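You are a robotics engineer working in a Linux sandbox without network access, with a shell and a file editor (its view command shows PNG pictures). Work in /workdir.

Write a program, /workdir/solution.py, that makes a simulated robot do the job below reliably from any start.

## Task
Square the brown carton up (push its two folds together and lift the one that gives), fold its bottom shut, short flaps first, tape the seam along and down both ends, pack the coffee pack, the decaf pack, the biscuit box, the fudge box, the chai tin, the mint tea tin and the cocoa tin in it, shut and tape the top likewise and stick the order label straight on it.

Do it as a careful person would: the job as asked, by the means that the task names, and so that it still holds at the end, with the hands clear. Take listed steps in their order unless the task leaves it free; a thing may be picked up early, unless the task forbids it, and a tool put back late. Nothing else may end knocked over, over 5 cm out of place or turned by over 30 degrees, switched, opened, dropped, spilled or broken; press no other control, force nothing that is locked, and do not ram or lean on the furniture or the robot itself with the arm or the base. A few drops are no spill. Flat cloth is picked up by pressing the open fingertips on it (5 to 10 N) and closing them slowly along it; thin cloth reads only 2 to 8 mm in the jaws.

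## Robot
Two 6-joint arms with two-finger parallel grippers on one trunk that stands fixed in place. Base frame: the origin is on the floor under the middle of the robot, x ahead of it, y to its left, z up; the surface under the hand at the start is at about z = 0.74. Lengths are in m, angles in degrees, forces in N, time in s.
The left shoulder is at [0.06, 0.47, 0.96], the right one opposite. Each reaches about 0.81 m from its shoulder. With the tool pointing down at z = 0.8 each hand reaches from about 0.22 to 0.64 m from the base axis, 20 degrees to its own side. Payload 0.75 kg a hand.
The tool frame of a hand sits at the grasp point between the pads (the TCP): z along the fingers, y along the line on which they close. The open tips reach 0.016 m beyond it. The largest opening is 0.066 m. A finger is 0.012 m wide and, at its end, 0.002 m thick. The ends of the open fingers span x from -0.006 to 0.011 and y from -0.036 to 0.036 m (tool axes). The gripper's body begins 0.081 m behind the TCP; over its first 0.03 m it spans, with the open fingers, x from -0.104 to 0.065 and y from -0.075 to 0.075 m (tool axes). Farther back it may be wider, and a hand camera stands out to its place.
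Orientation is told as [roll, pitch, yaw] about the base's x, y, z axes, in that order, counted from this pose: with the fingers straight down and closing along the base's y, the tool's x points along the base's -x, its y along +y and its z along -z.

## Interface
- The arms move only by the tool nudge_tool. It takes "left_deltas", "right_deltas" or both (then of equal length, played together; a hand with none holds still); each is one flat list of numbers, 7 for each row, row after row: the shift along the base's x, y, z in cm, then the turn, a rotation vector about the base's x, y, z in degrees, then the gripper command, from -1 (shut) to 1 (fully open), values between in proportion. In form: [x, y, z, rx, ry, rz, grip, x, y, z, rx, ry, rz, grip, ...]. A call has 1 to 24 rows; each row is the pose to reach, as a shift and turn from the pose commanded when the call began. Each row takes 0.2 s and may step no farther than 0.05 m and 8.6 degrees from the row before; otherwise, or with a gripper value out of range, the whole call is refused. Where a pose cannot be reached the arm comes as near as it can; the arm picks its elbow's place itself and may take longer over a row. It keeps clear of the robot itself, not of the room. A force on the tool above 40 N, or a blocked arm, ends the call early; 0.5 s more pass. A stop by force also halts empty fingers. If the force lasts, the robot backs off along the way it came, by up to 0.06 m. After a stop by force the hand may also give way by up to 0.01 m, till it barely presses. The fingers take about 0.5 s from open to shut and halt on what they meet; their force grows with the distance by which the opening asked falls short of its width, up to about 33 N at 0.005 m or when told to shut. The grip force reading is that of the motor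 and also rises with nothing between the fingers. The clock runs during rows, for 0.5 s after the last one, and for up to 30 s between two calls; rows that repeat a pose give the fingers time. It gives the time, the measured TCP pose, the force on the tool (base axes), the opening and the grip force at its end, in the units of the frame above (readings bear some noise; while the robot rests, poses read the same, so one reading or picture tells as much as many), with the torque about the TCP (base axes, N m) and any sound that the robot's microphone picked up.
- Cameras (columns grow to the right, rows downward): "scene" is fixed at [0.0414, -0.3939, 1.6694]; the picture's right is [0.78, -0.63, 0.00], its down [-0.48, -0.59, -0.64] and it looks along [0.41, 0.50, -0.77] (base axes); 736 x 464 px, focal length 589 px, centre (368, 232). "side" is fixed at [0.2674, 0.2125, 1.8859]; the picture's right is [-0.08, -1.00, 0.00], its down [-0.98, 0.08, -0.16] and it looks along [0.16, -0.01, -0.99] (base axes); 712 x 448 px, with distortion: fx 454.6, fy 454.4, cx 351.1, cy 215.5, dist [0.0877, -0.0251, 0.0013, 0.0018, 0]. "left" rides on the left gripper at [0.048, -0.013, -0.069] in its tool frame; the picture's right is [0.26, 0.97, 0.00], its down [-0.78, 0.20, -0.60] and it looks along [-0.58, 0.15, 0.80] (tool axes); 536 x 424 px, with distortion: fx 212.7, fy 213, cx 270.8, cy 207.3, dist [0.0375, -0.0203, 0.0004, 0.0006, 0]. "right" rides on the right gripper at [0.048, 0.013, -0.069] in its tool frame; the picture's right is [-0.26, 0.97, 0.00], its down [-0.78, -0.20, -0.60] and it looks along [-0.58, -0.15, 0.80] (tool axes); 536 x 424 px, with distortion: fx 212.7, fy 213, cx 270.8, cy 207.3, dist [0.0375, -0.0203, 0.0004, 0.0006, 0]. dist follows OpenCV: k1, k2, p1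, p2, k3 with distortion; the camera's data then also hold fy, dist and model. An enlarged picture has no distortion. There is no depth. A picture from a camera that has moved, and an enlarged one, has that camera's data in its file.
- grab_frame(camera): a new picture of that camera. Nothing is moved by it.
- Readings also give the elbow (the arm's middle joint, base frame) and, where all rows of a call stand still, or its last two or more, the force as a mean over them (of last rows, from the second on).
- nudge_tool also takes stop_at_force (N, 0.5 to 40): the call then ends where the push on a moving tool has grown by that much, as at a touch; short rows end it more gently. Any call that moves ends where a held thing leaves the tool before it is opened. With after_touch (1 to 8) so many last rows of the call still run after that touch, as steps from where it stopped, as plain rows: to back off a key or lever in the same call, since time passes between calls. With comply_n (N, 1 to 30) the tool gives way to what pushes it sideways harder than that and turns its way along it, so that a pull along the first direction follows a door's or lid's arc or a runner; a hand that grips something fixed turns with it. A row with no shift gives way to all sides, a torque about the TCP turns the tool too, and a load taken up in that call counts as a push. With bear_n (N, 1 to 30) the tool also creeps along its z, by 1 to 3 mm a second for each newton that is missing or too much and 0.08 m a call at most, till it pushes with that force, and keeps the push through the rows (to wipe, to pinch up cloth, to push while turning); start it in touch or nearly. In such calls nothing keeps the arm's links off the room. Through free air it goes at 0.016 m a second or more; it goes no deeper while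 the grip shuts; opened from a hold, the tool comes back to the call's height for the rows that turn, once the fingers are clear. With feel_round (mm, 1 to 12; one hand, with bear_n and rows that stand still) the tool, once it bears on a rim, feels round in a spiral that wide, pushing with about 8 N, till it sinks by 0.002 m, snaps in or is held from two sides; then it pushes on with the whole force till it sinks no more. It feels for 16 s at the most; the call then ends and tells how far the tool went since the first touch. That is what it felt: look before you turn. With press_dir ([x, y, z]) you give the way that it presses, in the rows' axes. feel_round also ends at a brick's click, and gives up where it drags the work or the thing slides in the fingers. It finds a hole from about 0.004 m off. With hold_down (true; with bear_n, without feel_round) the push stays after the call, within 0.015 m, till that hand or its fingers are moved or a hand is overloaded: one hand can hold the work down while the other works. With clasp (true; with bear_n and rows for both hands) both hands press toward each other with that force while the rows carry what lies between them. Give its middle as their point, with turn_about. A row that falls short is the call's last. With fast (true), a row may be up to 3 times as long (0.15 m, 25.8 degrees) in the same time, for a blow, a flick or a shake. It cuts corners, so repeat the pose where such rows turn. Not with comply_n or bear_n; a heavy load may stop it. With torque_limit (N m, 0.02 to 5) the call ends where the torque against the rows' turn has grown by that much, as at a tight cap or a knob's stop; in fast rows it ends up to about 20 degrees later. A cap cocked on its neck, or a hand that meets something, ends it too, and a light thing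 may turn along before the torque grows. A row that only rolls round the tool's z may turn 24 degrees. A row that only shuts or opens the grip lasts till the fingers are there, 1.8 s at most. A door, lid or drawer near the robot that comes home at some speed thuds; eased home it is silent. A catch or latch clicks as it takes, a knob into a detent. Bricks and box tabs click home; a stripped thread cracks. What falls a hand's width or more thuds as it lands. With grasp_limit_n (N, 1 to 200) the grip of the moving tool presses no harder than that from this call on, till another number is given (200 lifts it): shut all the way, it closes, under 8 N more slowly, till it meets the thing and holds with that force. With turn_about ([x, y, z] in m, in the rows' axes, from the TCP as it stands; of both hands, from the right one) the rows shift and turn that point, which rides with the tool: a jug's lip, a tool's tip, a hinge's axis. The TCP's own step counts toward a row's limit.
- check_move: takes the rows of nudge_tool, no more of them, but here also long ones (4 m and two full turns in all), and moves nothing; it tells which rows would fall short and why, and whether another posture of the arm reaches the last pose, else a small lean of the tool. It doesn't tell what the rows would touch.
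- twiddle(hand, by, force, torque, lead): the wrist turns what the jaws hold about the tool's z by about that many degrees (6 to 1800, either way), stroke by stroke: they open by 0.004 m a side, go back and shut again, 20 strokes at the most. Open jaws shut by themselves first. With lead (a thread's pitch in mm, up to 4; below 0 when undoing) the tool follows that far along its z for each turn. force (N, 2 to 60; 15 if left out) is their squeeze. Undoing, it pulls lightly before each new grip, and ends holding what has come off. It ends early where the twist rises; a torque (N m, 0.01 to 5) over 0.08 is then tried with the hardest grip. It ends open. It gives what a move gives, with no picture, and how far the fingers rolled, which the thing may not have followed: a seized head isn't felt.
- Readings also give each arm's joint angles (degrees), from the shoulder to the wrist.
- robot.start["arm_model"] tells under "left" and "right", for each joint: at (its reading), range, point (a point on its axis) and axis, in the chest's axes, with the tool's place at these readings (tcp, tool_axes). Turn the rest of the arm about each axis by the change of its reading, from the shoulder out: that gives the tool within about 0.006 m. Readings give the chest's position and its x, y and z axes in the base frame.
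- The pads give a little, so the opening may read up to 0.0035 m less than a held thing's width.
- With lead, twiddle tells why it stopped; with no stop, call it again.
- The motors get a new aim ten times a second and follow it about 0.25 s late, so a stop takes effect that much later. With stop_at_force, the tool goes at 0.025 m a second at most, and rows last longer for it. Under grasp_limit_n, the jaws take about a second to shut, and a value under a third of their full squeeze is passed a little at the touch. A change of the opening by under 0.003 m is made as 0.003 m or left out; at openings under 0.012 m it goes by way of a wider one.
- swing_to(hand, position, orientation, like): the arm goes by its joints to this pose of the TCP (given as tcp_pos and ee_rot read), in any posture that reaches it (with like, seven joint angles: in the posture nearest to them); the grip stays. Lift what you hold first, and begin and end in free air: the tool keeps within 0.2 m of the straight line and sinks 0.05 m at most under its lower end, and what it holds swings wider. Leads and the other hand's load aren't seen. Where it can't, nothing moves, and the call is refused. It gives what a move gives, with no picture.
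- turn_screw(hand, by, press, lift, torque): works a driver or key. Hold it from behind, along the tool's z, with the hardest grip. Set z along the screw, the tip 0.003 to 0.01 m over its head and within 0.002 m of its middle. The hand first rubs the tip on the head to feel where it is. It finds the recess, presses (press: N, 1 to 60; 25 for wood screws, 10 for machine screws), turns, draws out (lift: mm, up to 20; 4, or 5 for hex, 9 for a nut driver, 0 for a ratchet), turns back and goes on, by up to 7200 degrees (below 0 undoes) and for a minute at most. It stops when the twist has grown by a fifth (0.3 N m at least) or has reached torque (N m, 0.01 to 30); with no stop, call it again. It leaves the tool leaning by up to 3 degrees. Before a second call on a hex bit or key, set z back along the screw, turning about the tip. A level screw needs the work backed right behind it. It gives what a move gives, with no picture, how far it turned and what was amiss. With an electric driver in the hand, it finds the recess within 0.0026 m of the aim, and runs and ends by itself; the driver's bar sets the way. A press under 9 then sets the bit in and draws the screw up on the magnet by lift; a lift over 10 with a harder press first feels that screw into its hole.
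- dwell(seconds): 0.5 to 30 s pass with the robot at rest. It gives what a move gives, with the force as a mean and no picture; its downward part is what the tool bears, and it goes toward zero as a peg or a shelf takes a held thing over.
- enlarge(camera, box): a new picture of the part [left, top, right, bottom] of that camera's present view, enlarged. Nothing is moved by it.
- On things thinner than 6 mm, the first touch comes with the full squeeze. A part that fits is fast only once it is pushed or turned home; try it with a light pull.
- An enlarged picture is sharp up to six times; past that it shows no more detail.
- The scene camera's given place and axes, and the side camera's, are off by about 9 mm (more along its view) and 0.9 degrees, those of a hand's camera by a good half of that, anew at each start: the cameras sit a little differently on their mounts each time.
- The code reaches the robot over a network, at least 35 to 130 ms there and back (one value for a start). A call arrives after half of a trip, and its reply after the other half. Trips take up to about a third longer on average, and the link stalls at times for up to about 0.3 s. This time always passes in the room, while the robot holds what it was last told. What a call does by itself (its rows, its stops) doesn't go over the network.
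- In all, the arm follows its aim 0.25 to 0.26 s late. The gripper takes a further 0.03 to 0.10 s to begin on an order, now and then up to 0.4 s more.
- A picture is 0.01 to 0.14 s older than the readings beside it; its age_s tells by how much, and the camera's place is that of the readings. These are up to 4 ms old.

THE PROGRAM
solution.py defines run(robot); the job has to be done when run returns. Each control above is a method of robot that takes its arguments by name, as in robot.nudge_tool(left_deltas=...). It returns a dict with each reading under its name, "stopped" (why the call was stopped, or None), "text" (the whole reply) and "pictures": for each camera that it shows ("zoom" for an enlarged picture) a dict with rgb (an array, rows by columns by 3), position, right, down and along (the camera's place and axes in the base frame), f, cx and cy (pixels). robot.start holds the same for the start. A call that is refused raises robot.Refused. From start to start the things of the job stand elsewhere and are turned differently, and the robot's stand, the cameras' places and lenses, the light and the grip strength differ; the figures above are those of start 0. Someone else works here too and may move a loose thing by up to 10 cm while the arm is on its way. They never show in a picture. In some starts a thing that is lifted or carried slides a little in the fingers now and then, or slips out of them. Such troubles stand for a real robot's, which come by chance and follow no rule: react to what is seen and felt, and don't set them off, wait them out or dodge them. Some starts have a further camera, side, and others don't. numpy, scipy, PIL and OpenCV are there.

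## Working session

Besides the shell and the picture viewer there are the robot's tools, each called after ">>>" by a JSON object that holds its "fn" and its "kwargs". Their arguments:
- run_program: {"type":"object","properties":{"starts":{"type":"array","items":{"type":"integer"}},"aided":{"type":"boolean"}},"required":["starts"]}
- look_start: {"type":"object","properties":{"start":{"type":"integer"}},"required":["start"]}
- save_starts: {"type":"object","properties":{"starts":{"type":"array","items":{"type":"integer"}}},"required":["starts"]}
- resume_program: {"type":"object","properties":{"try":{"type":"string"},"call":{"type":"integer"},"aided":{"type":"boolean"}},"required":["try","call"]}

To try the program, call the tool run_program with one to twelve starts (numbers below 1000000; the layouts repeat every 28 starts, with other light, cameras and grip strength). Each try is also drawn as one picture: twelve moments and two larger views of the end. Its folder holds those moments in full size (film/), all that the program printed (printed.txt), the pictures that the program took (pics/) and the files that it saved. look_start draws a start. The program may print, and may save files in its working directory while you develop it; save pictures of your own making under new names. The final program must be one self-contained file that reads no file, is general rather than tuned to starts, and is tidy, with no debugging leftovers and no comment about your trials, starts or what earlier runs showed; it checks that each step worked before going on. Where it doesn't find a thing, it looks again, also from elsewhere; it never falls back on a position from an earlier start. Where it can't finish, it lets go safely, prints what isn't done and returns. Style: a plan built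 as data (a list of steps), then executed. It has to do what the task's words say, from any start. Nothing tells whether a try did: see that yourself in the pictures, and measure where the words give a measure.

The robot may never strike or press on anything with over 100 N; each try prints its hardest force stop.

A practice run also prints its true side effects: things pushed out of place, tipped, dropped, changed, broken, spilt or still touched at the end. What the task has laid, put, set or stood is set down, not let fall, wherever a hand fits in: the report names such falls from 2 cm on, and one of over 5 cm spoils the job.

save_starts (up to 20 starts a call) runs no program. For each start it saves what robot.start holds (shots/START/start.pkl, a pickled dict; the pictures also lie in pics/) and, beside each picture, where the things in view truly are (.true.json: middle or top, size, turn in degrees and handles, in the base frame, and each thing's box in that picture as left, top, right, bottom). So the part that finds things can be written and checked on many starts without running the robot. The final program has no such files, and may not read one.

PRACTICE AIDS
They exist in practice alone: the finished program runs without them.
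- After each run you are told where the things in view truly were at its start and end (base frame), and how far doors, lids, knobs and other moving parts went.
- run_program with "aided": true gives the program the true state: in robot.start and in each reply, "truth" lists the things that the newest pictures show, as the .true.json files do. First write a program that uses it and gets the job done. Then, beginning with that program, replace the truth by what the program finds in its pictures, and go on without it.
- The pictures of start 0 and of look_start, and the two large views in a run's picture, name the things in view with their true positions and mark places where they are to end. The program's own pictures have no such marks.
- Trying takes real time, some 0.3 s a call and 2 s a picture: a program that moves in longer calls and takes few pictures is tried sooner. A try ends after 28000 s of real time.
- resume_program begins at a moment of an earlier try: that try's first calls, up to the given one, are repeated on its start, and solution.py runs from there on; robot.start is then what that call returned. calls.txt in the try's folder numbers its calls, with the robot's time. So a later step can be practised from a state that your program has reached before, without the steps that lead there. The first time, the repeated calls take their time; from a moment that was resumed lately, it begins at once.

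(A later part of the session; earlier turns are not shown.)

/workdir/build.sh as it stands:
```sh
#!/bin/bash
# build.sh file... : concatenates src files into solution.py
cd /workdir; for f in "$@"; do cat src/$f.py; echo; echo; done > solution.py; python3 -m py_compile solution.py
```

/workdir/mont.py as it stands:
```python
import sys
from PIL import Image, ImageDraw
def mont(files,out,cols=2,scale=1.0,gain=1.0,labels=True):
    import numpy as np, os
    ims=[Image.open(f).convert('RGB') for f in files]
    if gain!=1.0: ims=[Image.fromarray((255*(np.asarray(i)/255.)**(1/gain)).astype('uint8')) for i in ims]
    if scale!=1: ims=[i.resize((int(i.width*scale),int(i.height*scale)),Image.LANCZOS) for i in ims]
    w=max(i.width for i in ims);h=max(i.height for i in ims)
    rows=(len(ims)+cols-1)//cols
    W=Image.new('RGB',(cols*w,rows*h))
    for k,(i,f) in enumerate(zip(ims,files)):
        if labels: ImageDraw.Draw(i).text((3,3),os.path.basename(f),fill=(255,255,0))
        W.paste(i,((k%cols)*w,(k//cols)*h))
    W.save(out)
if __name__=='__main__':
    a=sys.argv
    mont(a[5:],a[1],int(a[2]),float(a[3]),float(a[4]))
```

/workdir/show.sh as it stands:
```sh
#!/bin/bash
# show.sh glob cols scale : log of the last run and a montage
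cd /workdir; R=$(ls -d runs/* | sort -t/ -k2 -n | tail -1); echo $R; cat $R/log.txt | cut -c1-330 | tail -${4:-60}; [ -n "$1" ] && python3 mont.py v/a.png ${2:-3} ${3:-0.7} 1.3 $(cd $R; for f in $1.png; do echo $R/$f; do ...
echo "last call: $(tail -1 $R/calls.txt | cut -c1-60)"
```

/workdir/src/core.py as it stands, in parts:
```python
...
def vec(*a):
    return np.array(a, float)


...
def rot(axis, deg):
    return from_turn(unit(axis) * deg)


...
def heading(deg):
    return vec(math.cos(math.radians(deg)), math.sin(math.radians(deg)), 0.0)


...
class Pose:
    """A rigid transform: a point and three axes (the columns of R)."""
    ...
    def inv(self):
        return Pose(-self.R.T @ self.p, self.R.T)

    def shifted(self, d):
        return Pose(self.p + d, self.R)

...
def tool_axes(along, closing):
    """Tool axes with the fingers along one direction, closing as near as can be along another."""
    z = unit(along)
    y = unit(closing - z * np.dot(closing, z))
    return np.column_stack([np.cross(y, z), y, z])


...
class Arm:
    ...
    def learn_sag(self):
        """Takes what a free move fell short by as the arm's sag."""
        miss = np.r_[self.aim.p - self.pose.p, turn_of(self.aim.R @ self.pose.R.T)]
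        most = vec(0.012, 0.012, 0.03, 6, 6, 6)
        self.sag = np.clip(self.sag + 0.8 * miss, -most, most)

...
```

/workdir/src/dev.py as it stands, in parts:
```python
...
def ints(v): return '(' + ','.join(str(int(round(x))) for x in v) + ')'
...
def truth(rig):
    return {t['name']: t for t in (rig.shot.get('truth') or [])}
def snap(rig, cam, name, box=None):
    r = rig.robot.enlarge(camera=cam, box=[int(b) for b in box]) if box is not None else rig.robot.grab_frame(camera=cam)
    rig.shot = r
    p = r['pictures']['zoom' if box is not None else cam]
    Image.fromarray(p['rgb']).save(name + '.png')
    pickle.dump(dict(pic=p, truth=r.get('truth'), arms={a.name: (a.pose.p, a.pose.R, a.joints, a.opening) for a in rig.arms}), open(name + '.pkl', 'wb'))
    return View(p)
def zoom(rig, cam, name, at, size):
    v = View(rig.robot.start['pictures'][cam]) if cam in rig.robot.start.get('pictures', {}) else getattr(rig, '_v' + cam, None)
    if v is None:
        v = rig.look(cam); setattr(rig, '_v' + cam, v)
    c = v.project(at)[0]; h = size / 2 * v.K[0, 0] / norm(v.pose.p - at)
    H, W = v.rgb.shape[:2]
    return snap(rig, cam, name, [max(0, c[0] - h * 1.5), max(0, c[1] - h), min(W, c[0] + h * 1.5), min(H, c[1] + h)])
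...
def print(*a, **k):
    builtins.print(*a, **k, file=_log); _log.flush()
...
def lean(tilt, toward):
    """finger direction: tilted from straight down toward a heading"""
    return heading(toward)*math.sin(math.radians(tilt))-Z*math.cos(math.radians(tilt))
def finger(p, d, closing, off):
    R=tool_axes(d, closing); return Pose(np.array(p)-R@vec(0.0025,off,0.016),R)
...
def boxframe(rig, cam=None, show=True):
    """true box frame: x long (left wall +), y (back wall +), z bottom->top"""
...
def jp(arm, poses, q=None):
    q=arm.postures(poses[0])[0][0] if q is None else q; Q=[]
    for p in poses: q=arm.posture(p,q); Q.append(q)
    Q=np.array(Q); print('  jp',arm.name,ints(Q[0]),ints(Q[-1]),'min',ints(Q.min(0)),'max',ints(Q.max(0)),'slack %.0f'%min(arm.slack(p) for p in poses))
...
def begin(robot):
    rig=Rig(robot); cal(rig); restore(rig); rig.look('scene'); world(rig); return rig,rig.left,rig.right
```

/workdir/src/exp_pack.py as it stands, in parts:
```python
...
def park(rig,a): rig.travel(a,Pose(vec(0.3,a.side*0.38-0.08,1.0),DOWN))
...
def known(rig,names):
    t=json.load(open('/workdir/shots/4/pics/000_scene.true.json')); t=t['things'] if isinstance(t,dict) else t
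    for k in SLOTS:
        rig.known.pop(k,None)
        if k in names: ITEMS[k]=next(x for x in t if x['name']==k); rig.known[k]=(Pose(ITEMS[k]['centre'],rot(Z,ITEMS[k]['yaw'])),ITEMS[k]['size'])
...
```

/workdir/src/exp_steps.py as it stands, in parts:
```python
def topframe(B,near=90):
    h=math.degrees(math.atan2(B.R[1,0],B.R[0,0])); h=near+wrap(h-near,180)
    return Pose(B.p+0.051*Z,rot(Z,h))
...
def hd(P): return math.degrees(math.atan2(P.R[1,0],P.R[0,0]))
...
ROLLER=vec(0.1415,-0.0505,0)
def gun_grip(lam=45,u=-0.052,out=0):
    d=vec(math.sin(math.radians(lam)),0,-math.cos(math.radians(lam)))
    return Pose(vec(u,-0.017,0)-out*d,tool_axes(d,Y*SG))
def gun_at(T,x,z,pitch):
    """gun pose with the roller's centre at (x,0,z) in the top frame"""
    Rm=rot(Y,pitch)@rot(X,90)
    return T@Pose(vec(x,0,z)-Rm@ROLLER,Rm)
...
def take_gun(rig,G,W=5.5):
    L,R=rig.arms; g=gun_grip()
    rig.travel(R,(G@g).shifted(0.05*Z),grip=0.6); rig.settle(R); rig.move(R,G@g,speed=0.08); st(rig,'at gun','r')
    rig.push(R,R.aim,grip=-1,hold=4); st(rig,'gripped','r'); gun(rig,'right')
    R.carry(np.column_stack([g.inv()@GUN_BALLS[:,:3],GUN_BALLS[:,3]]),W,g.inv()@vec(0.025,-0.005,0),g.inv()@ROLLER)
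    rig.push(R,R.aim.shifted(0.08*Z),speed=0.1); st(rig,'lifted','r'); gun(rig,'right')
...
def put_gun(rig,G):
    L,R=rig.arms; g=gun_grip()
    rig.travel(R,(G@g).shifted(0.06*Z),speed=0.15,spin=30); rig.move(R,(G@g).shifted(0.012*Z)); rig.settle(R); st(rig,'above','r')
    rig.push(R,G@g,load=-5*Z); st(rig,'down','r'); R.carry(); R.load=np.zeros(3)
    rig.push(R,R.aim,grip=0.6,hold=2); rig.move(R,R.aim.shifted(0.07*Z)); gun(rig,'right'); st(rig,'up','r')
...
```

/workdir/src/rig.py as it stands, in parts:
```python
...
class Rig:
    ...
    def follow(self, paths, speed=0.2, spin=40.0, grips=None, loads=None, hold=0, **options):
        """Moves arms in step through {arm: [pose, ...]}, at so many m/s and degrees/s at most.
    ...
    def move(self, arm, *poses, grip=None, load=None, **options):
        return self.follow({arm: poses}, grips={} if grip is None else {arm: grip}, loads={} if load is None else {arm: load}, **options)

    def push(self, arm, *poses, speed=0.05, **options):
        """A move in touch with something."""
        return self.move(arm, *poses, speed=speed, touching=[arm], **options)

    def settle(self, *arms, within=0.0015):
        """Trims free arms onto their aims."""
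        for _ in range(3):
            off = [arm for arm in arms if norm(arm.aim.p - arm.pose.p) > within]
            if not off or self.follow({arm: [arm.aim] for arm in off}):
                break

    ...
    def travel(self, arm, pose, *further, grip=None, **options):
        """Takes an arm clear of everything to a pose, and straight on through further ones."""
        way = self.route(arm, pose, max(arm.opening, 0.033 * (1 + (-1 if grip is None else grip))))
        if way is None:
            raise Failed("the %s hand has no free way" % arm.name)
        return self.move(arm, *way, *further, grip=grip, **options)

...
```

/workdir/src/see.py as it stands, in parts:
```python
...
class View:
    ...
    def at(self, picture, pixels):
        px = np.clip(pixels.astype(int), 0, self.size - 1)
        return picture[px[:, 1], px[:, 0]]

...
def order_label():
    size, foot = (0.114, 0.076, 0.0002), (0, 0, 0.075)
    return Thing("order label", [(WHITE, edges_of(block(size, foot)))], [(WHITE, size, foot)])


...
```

```bash
cd /workdir; ./show.sh 'a?' 3 0.7
```

```text
runs/098_start4
    B(376,-32,792) hd-65.5 up(0,0,100) phi89.1 res0.6 backT=1 frontT=0 leftT=78 rightT=78
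[-0.86 -0.47 -0.2 ]
  jp left (61,46,65,-16,48,99) (61,40,55,-14,63,95) min (61,40,55,-16,48,95) max (61,46,65,-14,63,99) slack 12
  jp right (25,48,54,48,81,80) (26,34,117,128,58,-54) min (25,29,54,48,45,-54) max (26,48,117,128,81,80) slack 12
[-0.29  0.64  0.71]
  jp right (25,48,54,48,81,-100) (27,34,118,129,58,126) min (25,28,54,48,45,-168) max (27,48,118,129,81,126) slack 9
[ 0.29 -0.64 -0.71]
pinched t=790.4 | l s(2,-4,12) p(395,-38,895) e(0,1,-3) r0.1 F(3,-5,-2) o65.7 | r s(1,-1,5) p(501,-97,907) e(1,-1,-1) r0.2 F(-1,-1,4) o2.5
    B(376,-32,792) hd-65.5 up(0,0,100) phi89.1 res0.5 backT=0 frontT=0 leftT=78 rightT=78
wedge t=792.5 | l s(2,-4,12) p(392,-38,845) e(-2,1,7) r0.8 F(2,-3,4) o65.3 | r s(1,-1,5) p(501,-96,907) e(1,0,-1) r0.1 F(-1,-1,4) o2.5
    B(376,-31,792) hd-65.6 up(0,0,100) phi89.1 res0.7 backB=90 backT=0 frontT=0 leftT=90 rightT=91
20 t=794.1 | l s(2,-4,12) p(392,-38,844) e(-3,1,5) r0.6 F(1,-3,4) o65.3 | r s(1,-1,5) p(482,-106,904) e(2,0,0) r0.9 F(11,6,3) o2.5
    B(375,-32,792) hd-65.9 up(0,0,100) phi89.1 res0.7 backB=90 backT=18 frontT=0 leftT=91 rightT=92
45 t=796.2 | l s(2,-4,12) p(391,-38,843) e(-4,1,4) r0.5 F(0,-2,4) o65.3 | r s(1,-1,5) p(460,-116,890) e(1,-1,1) r1.4 F(9,4,0) o2.5
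    B(374,-32,792) hd-66.4 up(0,0,100) phi89.1 res0.8 backB=90 backT=43 leftT=92 rightT=92
    B(374,-32,792) hd-66.5 up(0,0,100) phi89.1 res0.7 backT=43 frontT=0 leftB=90 leftT=86
most t=801.9 | l s(1,-1,9) p(394,58,982) e(-1,-2,4) r0.5 F(6,-8,0) o65.7 | r s(1,-1,5) p(445,-123,867) e(0,-2,2) r1.1 F(4,1,5) o2.5
    B(374,-32,792) hd-66.5 up(0,0,100) phi89.1 res0.7 backT=69 leftB=90 leftT=88 rightT=89
    B(373,-33,792) hd-66.6 up(0,0,100) phi89.1 res0.7 backT=38 frontT=0 leftB=90 leftT=85 rightT=87
move box right [-0.     -0.0867  0.066 ] [ 0.  0. -1.]
pinched t=824.9 | r s(1,1,1) p(293,-67,909) e(-1,0,0) r0.2 F(-1,-2,5) o2.3
turned t=827.7 | r s(1,1,1) p(365,-135,909) e(2,-2,-1) r1.7 F(2,2,9) o2.3
    B(396,-52,792) hd-20.5 up(0,0,100) phi89.1 res0.7 backT=38 frontB=90 frontT=0 leftT=85 rightT=87
[-0.25 -0.66  0.71]
  jp left (38,27,90,49,60,87) (46,37,86,54,50,84) min (38,27,86,49,50,84) max (46,37,90,54,60,88) slack 33
[-0.22 -0.58 -0.79]
  jp right (43,0,134,100,21,-116) (48,20,123,131,22,-146) min (43,0,123,100,19,-146) max (48,20,134,131,22,-116) slack 10
folded t=853.1 | l s(3,-4,4) p(351,5,856) e(-1,2,0) r0.5 F(0,3,9) o65.7 | r s(2,0,0) p(339,-66,863) e(1,0,4) r0.9 F(-2,-2,11) o0.0
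    B(395,-49,792) hd-21.5 up(0,0,100) phi89.1 res0.8 backT=90 frontT=90 rightB=90 rightT=90
  jp left (45,40,81,51,57,92) (57,30,101,61,12,110) min (45,30,81,51,12,92) max (57,40,101,63,57,112) slack 5
pivoted t=856.9 | l s(3,-4,4) p(341,-15,856) e(-2,3,0) r1.5 F(3,-3,8) o65.7 | r s(2,0,0) p(339,-66,863) e(2,0,5) r0.9 F(-2,-2,10) o0.0
    B(395,-49,792) hd-21.5 up(0,0,100) phi89.1 res0.8 backT=90 frontT=90 rightB=90 rightT=90
let go t=859.7 | l s(3,-4,4) p(341,-15,856) e(-2,4,0) r1.3 F(3,-4,9) o65.7 | r s(2,0,-1) p(305,-156,963) e(1,-1,1) r0.4 F(5,5,-2) o0.0
    B(395,-49,792) hd-21.5 up(0,0,100) phi89.1 res0.8 backT=90 frontT=90 rightB=90 rightT=90
last call: 515 859.8 s grab_frame
```

View /workdir/v/a.png

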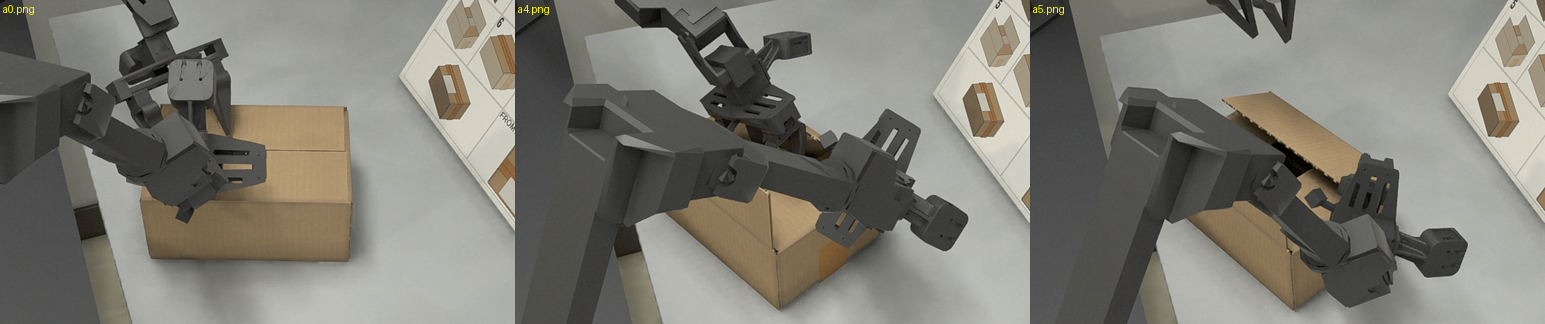

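```bash
cd /workdir; cat > src/exp_tape.py <<'E'
def tape(rig,T,down=0.058):
    L,R=rig.arms; g=gun_grip(); at=lambda x,z,p: gun_at(T,x,z,p)@g
    Tx=T.R[:,0]; h=hd(T); W=5.5
    def info(tag,name=None,size=0.25):
        P=R.pose@g.inv()@ROLLER; print('  ',tag,'roller',ints(1000*(T.inv()@P)),'push',ints(T.R.T@(R.force+W*Z)),'left e',ints(1000*(L.pose.p-L.aim.p)),'o%.1f'%(1000*R.opening))
        if name: zoom(rig,'scene',name,P+0.01*Z,size); boxframe(rig)
    def roll(way,speed=0.06,D=16,**o):
        f=[T.R@vec(fx,0,fz) for *_,fx,fz in way]
        rig.follow({R:[at(*w[:3]) for w in way],L:[L.aim]},loads={R:f,L:[-D*Z-0.3*(m@Tx)*Tx for m in f]},touching=rig.arms,speed=speed,spin=25,**o)
    jp(R,[at(*w) for w in ((0.155,0.04,76),(0.155,-down,76),(0.1355,0.016,66),(0,0.012,46),(-0.145,0.012,33),(-0.1355,-down,30),(-0.1355,-down,52),(-0.17,-down,52))])
    rig.travel(R,at(0.152,0.04,76),speed=0.15,spin=30); rig.move(R,at(0.152,-down,76),speed=0.1); rig.settle(R,within=0.003); info('behind')
    N=7
    roll([(0.1355,-down,76,-N,0)],hold=2); info('touch','a0')
    roll([(0.1355,-0.012,70,-N,0)]); info('up')
    roll([(0.1355,0.016,66,-0.7*N,0),(0.116,0.014,62,0,0)]); info('over')
    N=9
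    roll([(0.114,0.012,60,0,-N)],hold=1); info('corner')
    def top(x,p):
        nonlocal N
        roll([(x,0.012,p,0,-N)]); info('top %.2f N%.1f'%(x,N)); N+=0.6*(9-(R.force[2]+W))
    top(0.08,55); top(0.04,50)
    hold=finger(T@vec(-0.02,0.062,0),lean(45,h-90),-heading(h),0)
    rig.move(L,L.aim.shifted(0.02*Z),hold.shifted(0.03*Z+0.02*T.R[:,1]),hold.shifted(0.012*Z),speed=0.1)
    rig.push(L,hold,load=-15*Z); boxframe(rig,'scene')
    top(0,46); top(-0.04,42); top(-0.08,38); top(-0.115,35); info('end','a1',0.4)
    roll([(-0.145,0.012,33,0,-0.6*N),(-0.144,0,31,0,0)]); info('off')
    R.learn_sag(); rig.move(R,at(-0.143,-0.012,30)); rig.settle(R,within=0.003); info('off')
    N=7
    roll([(-0.1355,-0.012,30,N,0)],hold=1); info('wall')
    roll([(-0.1355,-down,30,N,0)]); info('down')
    for p in (38,44,50): roll([(-0.1355,-down,p,3,0)]); info('cut %d'%p)
    rig.move(R,at(-0.16,-down,50),at(-0.16,0.03,50)); info('away')
E
cat > src/exp.py <<'E'
START=4
def experiment(robot):
    rig,L,R=begin(robot); known(rig,[])
    B=boxframe(rig,'scene'); rig.box=(B,(0.25,0.18,0.11)); T=topframe(B,0).shifted(0.002*Z)
    G=Pose(vec(0.413,-0.526,0.769),rot(Z,9.5)); rig.known={k:v for k,v in rig.known.items() if 'gun' not in k}
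    take_gun(rig,G); tape(rig,T); put_gun(rig,G); rig.move(L,L.aim.shifted(0.05*Z)); park(rig,L)
    zoom(rig,'scene','a2',T.p,0.3); boxframe(rig)
    t=truth(rig); print(t.get('order label'))
    zoom(rig,'scene','a3',vec(0.645,-0.47,0.815),0.2)
    rig.travel(R,Pose(vec(0.5,-0.47,0.87),tool_axes(lean(75,0),-Y))); snap(rig,'right','a4')
    rig.travel(R,Pose(vec(0.56,-0.36,0.87),tool_axes(lean(65,-45),-heading(45)))); snap(rig,'right','a5')
E
./build.sh core see calib rig dev exp_steps exp_pack exp_close exp_tape exp
```

```text
(no output)
```

>>> {"fn": "resume_program", "kwargs": {"try": "098_start4", "call": 515, "aided": true}}

```text
start 4: the program ran to its end; ended at 876 s after 10 calls; force stops 0; side effects: tp carton back top is still touched; tp carton front top is still touched; picture: runs/099_start4/film.png
truly, at the start (base frame, m): brown carton middle [0.4, -0.085, 0.742], turned -90.0 degrees; coffee pack middle [0.304, 0.172, 0.757], turned -114.0 degrees; brown carton inside top [0.355, -0.085, 0.828], turned -90.0 degrees; decaf pack middle [0.42, 0.333, 0.757], turned 74.0 degrees; biscuit box middle [0.461, 0.151, 0.755], turned 24.0 degrees; fudge box middle [0.603, -0.041, 0.754], turned -148.0 degrees; chai tin middle [0.575, 0.096, 0.758], turned 164.0 degrees; mint tea tin middle [0.5, 0.245, 0.758], turned 106.0 degrees; cocoa tin middle [0.618, 0.211, 0.758], turned 14.0 degrees; order label middle [0.645, -0.47, 0.815], turned -90.0 degrees; brown carton left bottom flap middle [0.31, -0.05, 0.749], turned to 0.0 degrees (shut 90.0, open 0.0); brown carton front bottom flap middle [0.306, -0.085, 0.742], turned to 0.0 degrees (shut 90.0, open 0.0); brown carton left wall middle [0.4, -0.05, 0.749], turned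 to 2.0 degrees (shut 90.0, open 0.0); brown carton back bottom flap middle [0.306, -0.255, 0.752], turned to 0.0 degrees (shut 90.0, open 0.0); brown carton back wall middle [0.4, -0.255, 0.752], turned to 178.0 degrees (shut 90.0, open 0.0); brown carton left top flap middle [0.49, -0.05, 0.749], turned to 0.0 degrees (shut 90.0, open 0.0)
truly, at the end (base frame, m): brown carton middle [0.365, -0.13, 0.792], turned 158.0 degrees; coffee pack middle [0.37, 0.026, 0.764], turned -22.0 degrees; brown carton inside top [0.397, -0.049, 0.748], turned 158.0 degrees; decaf pack middle [0.468, -0.019, 0.764], turned 160.0 degrees; biscuit box middle [0.326, -0.089, 0.762], turned -22.0 degrees; fudge box middle [0.433, -0.118, 0.761], turned -15.0 degrees; chai tin middle [0.457, -0.067, 0.765], turned 159.0 degrees; mint tea tin middle [0.392, -0.052, 0.761], turned -18.0 degrees; order label middle [0.645, -0.47, 0.815], turned -90.0 degrees; brown carton right top flap middle [0.323, -0.02, 0.839], turned to 89.7 degrees (shut 90.0, open 0.0); brown carton back top flap middle [0.41, -0.008, 0.843], turned to 89.5 degrees (shut 90.0, open 0.0); brown carton front top flap middle [0.38, -0.09, 0.843], turned to 89.5 degrees (shut 90.0, open 0.0); brown carton right wall middle [0.282, -0.004, 0.792], turned to 89.1 degrees (shut 90.0, open 0.0); red tape gun middle [0.401, -0.541, 0.769], turned 8.0 degrees; brown carton back wall middle [0.426, 0.032, 0.792], turned to 90.9 degrees (shut 90.0, open 0.0); brown carton back bottom flap middle [0.41, -0.008, 0.742], turned to 90.0 degrees (shut 90.0, open 0.0)
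truly, parts that move: brown carton left bottom flap turns from 90 (shut) to 0 (open) degrees: 0 at the start, 0 to 89.7 on the way, 89.7 at the end; brown carton front bottom flap turns from 90 (shut) to 0 (open) degrees: 0 at the start, 0 to 90 on the way, 90 at the end; brown carton left wall turns from 90 (shut) to 0 (open) degrees: 2 at the start, 2 to 89.1 on the way, 89.1 at the end; brown carton back bottom flap turns from 90 (shut) to 0 (open) degrees: 0 at the start, 0 to 90 on the way, 90 at the end; brown carton back wall turns from 90 (shut) to 0 (open) degrees: 178 at the start, 90.9 to 178 on the way, 90.9 at the end; brown carton left top flap turns from 90 (shut) to 0 (open) degrees: 0 at the start, 0 to 91.6 on the way, 85.2 at the end; brown carton back top flap turns from 90 (shut) to 0 (open) degrees: 0.8 at the start, 0.5 to 90.3 on the way, 89.5 at the end; brown carton right top flap turns from 90 (shut) to 0 (open) degrees: 78 at the start, 78 to 92.1 on the way, 89.7 at the end
```

```bash
cd /workdir; ./show.sh 'a?' 3 0.8 70
```

```text
runs/099_start4
    B(395,-49,792) hd-21.5 up(0,0,100) phi89.1 res0.7 backB=90 backT=90 frontT=90 rightB=90 rightT=90
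at gun t=871.5 | r s(1,-3,-4) p(365,-549,769) e(1,2,0) r0.6 F(-2,1,5) o52.4
gripped t=873.1 | r s(1,-3,-4) p(366,-550,768) e(1,1,-1) r0.5 F(-4,2,2) o21.7
      gun (413,-526,769) 9.0 0 model (414,-525,768) (0,0,9)
  >> t=875.3 stopped in row 4 (right hand): the held thing left the tool; the commanded pose is now the measured one
STOP t=875.3 | l s(3,-4,4) p(341,-16,857) e(0,0,0) r0.0 F(0,0,3) o65.7 | r s(1,-3,-4) p(366,-552,855) e(0,0,0) r0.0 F(-2,2,0) o0.0
    box ([0.365, -0.13, 0.792], 158.0, 90) backB=90.0 backT=89.5 backW=90.9 frontT=89.5 rightT=89.7 rightW=89.1
last call: 525 875.5 s grab_frame
```

View /workdir/v/a.png

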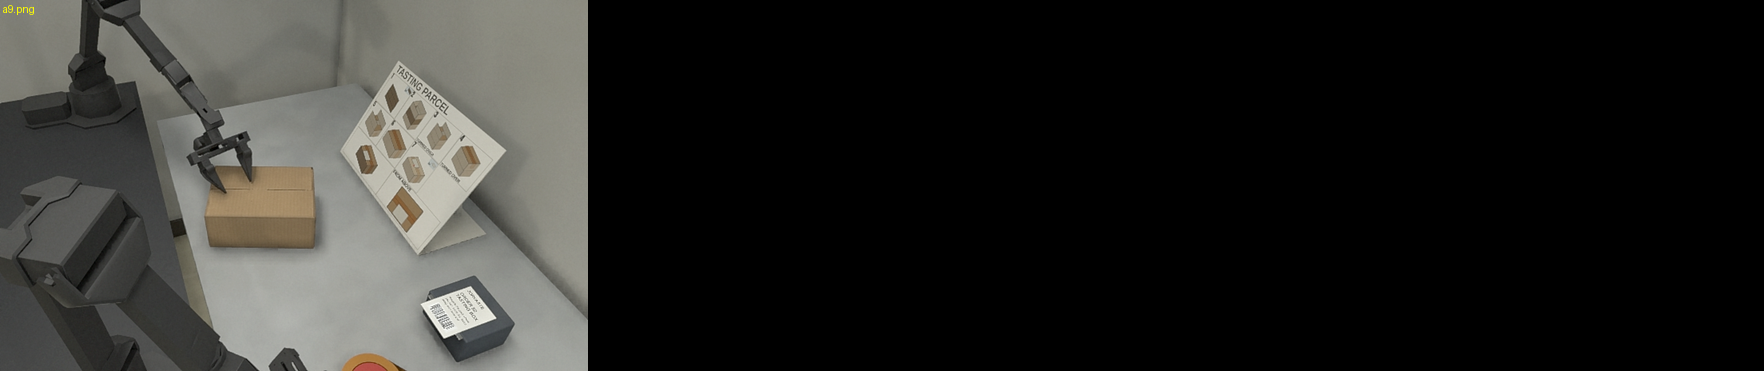

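```bash
cd /workdir && ls && wc -l src/* && cat build.sh show.sh
```

```text
__pycache__
build.sh
cal
calib1.py
mont.py
pics
runs
shots
show.sh
solution.py
src
start0
states
t1.py
t10.py
t11.py
t12.py
t13.py
t14.py
t15.py
t16.py
t17.py
t18.py
t19.py
t2.py
t20.py
t21.py
t22.py
t23.py
t24.py
t25.py
t26.py
t3.py
t4.py
t5.py
t6.py
t7.py
t8.py
t9.py
tools.py
truecal.pkl
v
   83 src/calib.py
  204 src/core.py
  139 src/dev.py
   11 src/exp.py
   23 src/exp_clasp.py
   34 src/exp_close.py
   17 src/exp_fold.py
    9 src/exp_gun1.py
   25 src/exp_old.py
   97 src/exp_pack.py
   25 src/exp_square.py
   42 src/exp_stand.py
  115 src/exp_steps.py
   33 src/exp_straddle.py
   32 src/exp_tape.py
   16 src/exp_tape2.py
   77 src/exp_tmp.py
  143 src/rig.py
  298 src/see.py
 1423 total
#!/bin/bash
# build.sh file... : concatenates src files into solution.py
cd /workdir; for f in "$@"; do cat src/$f.py; echo; echo; done > solution.py; python3 -m py_compile solution.py
#!/bin/bash
# show.sh glob cols scale : log of the last run and a montage
cd /workdir; R=$(ls -d runs/* | sort -t/ -k2 -n | tail -1); echo $R; cat $R/log.txt | cut -c1-330 | tail -${4:-60}; [ -n "$1" ] && python3 mont.py v/a.png ${2:-3} ${3:-0.7} 1.3 $(cd $R; for f in $1.png; do echo $R/$f; done)
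echo "last call: $(tail -1 $R/calls.txt | cut -c1-60)"
```

```bash
cd /workdir && cat src/core.py
```

```text
import math
import numpy as np
import cv2
from scipy.spatial.transform import Rotation
from scipy.spatial import ConvexHull

# ---------------------------------------------------------------- geometry

X, Y, Z = np.eye(3)
DOWN = np.diag([-1.0, 1.0, -1.0])


def vec(*a):
    return np.array(a, float)


def unit(v):
    v = np.asarray(v, float)
    return v / np.linalg.norm(v)


def norm(v):
    return float(np.linalg.norm(v))


def from_turn(v):
    """The rotation of a rotation vector in degrees."""
    return cv2.Rodrigues(np.radians(v))[0]


def rot(axis, deg):
    return from_turn(unit(axis) * deg)


def turn_of(R):
    """The rotation vector of a rotation, in degrees."""
    return np.degrees(Rotation.from_matrix(R).as_rotvec())


def heading(deg):
    return vec(math.cos(math.radians(deg)), math.sin(math.radians(deg)), 0.0)


def wrap(deg, period=360.0):
    return (deg + period / 2) % period - period / 2


class Pose:
    """A rigid transform: a point and three axes (the columns of R)."""

    def __init__(self, p=(0, 0, 0), R=None):
        self.p = np.array(p, float)
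        self.R = np.eye(3) if R is None else np.array(R, float)

    def __matmul__(self, other):
        if isinstance(other, Pose):
            return Pose(self.p + self.R @ other.p, self.R @ other.R)
        return np.asarray(other, float) @ self.R.T + self.p

    def inv(self):
        return Pose(-self.R.T @ self.p, self.R.T)

    def shifted(self, d):
        return Pose(self.p + d, self.R)

    def turned(self, axis, deg, about=None):
        about = self.p if about is None else about
        Q = rot(axis, deg)
        return Pose(about + Q @ (self.p - about), Q @ self.R)

    def toward(self, other, t):
        return Pose(self.p + t * (other.p - self.p), from_turn(t * turn_of(other.R @ self.R.T)) @ self.R)

    def gap(self, other):
        return norm(other.p - self.p), norm(turn_of(other.R @ self.R.T))


def tool_axes(along, closing):
    """Tool axes with the fingers along one direction, closing as near as can be along another."""
    z = unit(along)
    y = unit(closing - z * np.dot(closing, z))
    return np.column_stack([np.cross(y, z), y, z])


# ---------------------------------------------------------------- arms

UPPER_ARM, UPPER_BEND, FOREARM, HAND = 0.3059, 11.31, 0.300, 0.200
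JOINT_DRAG = vec(0.13, 0.62, 0.40, 0.28, 0.18, 0.22)  # degrees by which friction holds each joint back
JOINT_STIFFNESS = vec(1.25, 5.5, 4.8, 1.0, 2.1, 0.8)  # N m for each degree
# the corners of the hand's rail, its two cameras and its motor, in tool axes
HAND_HULL = np.array([[x, y, z] for x in (-0.02, 0.02) for y in (-0.075, -0.04, 0.04, 0.075) for z in (-0.081, -0.111)]
                     + [[0.065, y, z] for y in (-0.025, 0.025) for z in (-0.06, -0.095)]
                     + [[x, y, z] for x in (-0.104, -0.065) for y in (-0.025, 0.025) for z in (-0.095, -0.145)]
                     + [[x, y, z] for x in (-0.035, 0.035) for y in (-0.035, 0.035) for z in (-0.14, -0.19, -0.235)])
# balls (x, y, z, radius) that cover one finger, counted from its pad, and the rest of the hand, in tool axes
FINGER_BALLS = np.array([[0.0025, 0.001, 0.011, 0.006], [0.002, 0.006, -0.012, 0.010], [0, 0.011, -0.036, 0.014], [0, 0.015, -0.06, 0.019]])
HAND_BALLS = np.array([[0, y, -0.098, 0.026] for y in (-0.055, -0.02, 0.02, 0.055)]
                      + [[0.045, 0, -0.078, 0.028], [-0.082, 0, -0.12, 0.035], [-0.045, 0, -0.11, 0.02],
                         [0, 0, -0.14, 0.042], [0, 0, -0.19, 0.045], [0, 0, -0.22, 0.048]])
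BEAM_FRONT, BEAM_TOP = 0.16, 0.85  # the beam that carries the arms
JOINT_RANGE = np.array([[-175, 175], [-104, 70], [2, 178], [-175, 175], [-105, 126], [-175, 175]], float)


class Arm:
    """One arm: its kinematics, its last reading and the pose that it is told to hold."""

    def __init__(self, name, start):
        self.name = name
        self.side = 1.0 if name == "left" else -1.0
        self.shoulder = np.array(start["arm_model"][name]["point"][1]) + start["chest position"]
        self.offsets, self.lens = np.zeros(6), Pose()
        self.read(start)
        self.aim, self.sent = self.pose, self.told
        self.sag, self.sense, self.load = np.zeros(6), np.zeros(6), np.zeros(3)
        self.grip = 1.0 if self.opening > 0.06 else -1.0
        self.carry()

    def carry(self, balls=np.zeros((0, 4)), weight=0.0, centre=np.zeros(3), contact=np.zeros(3)):
        """Notes what the hand holds: its shape, its weight and centre, and the point that it pushes with, in tool axes."""
        self.carried, self.weight, self.centre, self.contact = balls, weight, centre, contact

    def read(self, reply):
        get = lambda key: reply[self.name + "_" + key]
        self.told = Pose(get("tcp_pos"), Rotation.from_euler("xyz", get("ee_rot"), degrees=True).as_matrix() @ DOWN)
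        self.joints = np.delete(np.array(get("joint angles"), float), 2)
        self.pose = self.correction(self.joints) @ self.told
        self.force = np.array(get("force"), float)
        self.torque = np.array(get("ft_torque"), float)
        self.opening = get("opening")

    def correction(self, q):
        """What the joints' offsets do to the tool's pose in this posture."""
        return self.chain(q + self.offsets)[2] @ self.chain(q)[2].inv()

    def posture(self, pose, near):
        """The joint readings, nearest to the given ones, at which the tool truly has this pose."""
        q = min(self.postures(pose)[0], key=lambda q: np.abs(wrap(q - near)).sum())
        return q - self.offsets

    def give(self, q, force):
        """By how much the joints give way when the tool pushes with a force and bears what it carries."""
        if not (force.any() or self.weight):
            return np.zeros(6)
        work = lambda tool: (tool @ self.contact) @ force + (tool @ self.centre)[2] * self.weight
        at = work(self.chain(q)[2])
        return vec(*[work(self.chain(q + step)[2]) - at for step in np.degrees(1e-4) * np.eye(6)]) / 1e-4 / JOINT_STIFFNESS

    def order(self, pose, force, before):
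        """The pose to command, so that the tool truly gets to this one and pushes there with a force, and its posture."""
        q = self.posture(pose, before)
        self.sense = np.clip(self.sense + wrap(q - before) / 0.1, -1, 1)
        lead = self.chain(q + JOINT_DRAG * self.sense + self.give(q, force))[2] @ self.chain(q + self.offsets)[2].inv()
        order = lead @ pose
        return Pose(order.p + self.sag[:3], from_turn(self.sag[3:]) @ order.R), q

    def learn_sag(self):
        """Takes what a free move fell short by as the arm's sag."""
        miss = np.r_[self.aim.p - self.pose.p, turn_of(self.aim.R @ self.pose.R.T)]
        most = vec(0.012, 0.012, 0.03, 6, 6, 6)
        self.sag = np.clip(self.sag + 0.8 * miss, -most, most)

    def slack(self, pose):
        """How many degrees (or thrice as many millimetres) the arm has to spare at this pose; below 0 it can't take it."""
        (q, _), span = self.postures(pose)
        hull = pose @ HAND_HULL
        beam = np.maximum(hull[:, 0] - BEAM_FRONT, hull[:, 2] - BEAM_TOP).min()
        return min((q - JOINT_RANGE[:, 0]).min(), (JOINT_RANGE[:, 1] - q).min(), q[4] - 8,
                   (UPPER_ARM + FOREARM - 0.008 - span) / 0.003, beam / 0.003)

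    def chain(self, q):
        """The elbow, the wrist and the tool pose at these joint angles."""
        base = rot(Z, -self.side * q[0])
        elbow = self.shoulder + base @ rot(Y, q[1] + UPPER_BEND) @ Z * UPPER_ARM
        fore = base @ rot(Y, q[1] + q[2])
        wrist = elbow + fore @ Z * FOREARM
        R = fore @ rot(Z, -self.side * q[3]) @ rot(Y, q[4]) @ rot(Z, -self.side * q[5])
        return elbow, wrist, Pose(wrist + R @ Z * HAND, R)

    def balls(self, q, opening):
        """Balls that cover the arm at these joint angles, and what it carries."""
        elbow, wrist, tool = self.chain(q)
        finger = FINGER_BALLS + vec(0, opening / 2, 0, 0)
        hand = np.vstack([finger, finger * vec(1, -1, 1, 1), HAND_BALLS, self.carried])
        share = np.linspace(0.2, 1, 5)[:, None]
        links = np.vstack([self.shoulder + share * (elbow - self.shoulder), wrist + share * (elbow - wrist)])
        return np.vstack([tool @ hand[:, :3], links]), np.r_[hand[:, 3], np.full(len(links), 0.045)]

    def postures(self, pose):
        """The two sets of joint angles (elbow up) that give a tool pose, and how far the wrist is stretched out."""
        w = pose.p - pose.R[:, 2] * HAND - self.shoulder
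        span = norm(w)
        d = min(max(span, 0.05), UPPER_ARM + FOREARM - 1e-6)
        yaw = math.degrees(math.atan2(w[1], w[0]))
        lean = math.degrees(math.atan2(math.hypot(w[0], w[1]), w[2]))
        inner = math.degrees(math.acos((UPPER_ARM ** 2 + d * d - FOREARM ** 2) / (2 * UPPER_ARM * d)))
        bend = math.degrees(math.acos((d * d - UPPER_ARM ** 2 - FOREARM ** 2) / (2 * UPPER_ARM * FOREARM)))
        q1, q2 = lean - inner - UPPER_BEND, bend + UPPER_BEND
        M = (rot(Z, yaw) @ rot(Y, q1 + q2)).T @ pose.R
        b = math.degrees(math.acos(min(1.0, max(-1.0, M[2, 2]))))
        a = math.degrees(math.atan2(M[1, 2], M[0, 2]))
        c = math.degrees(math.atan2(M[2, 1], -M[2, 0]))
        s = -self.side
        return [vec(s * yaw, q1, q2, wrap(s * a), b, wrap(s * c)),
                vec(s * yaw, q1, q2, wrap(s * a + 180), -b, wrap(s * c + 180))], span
```

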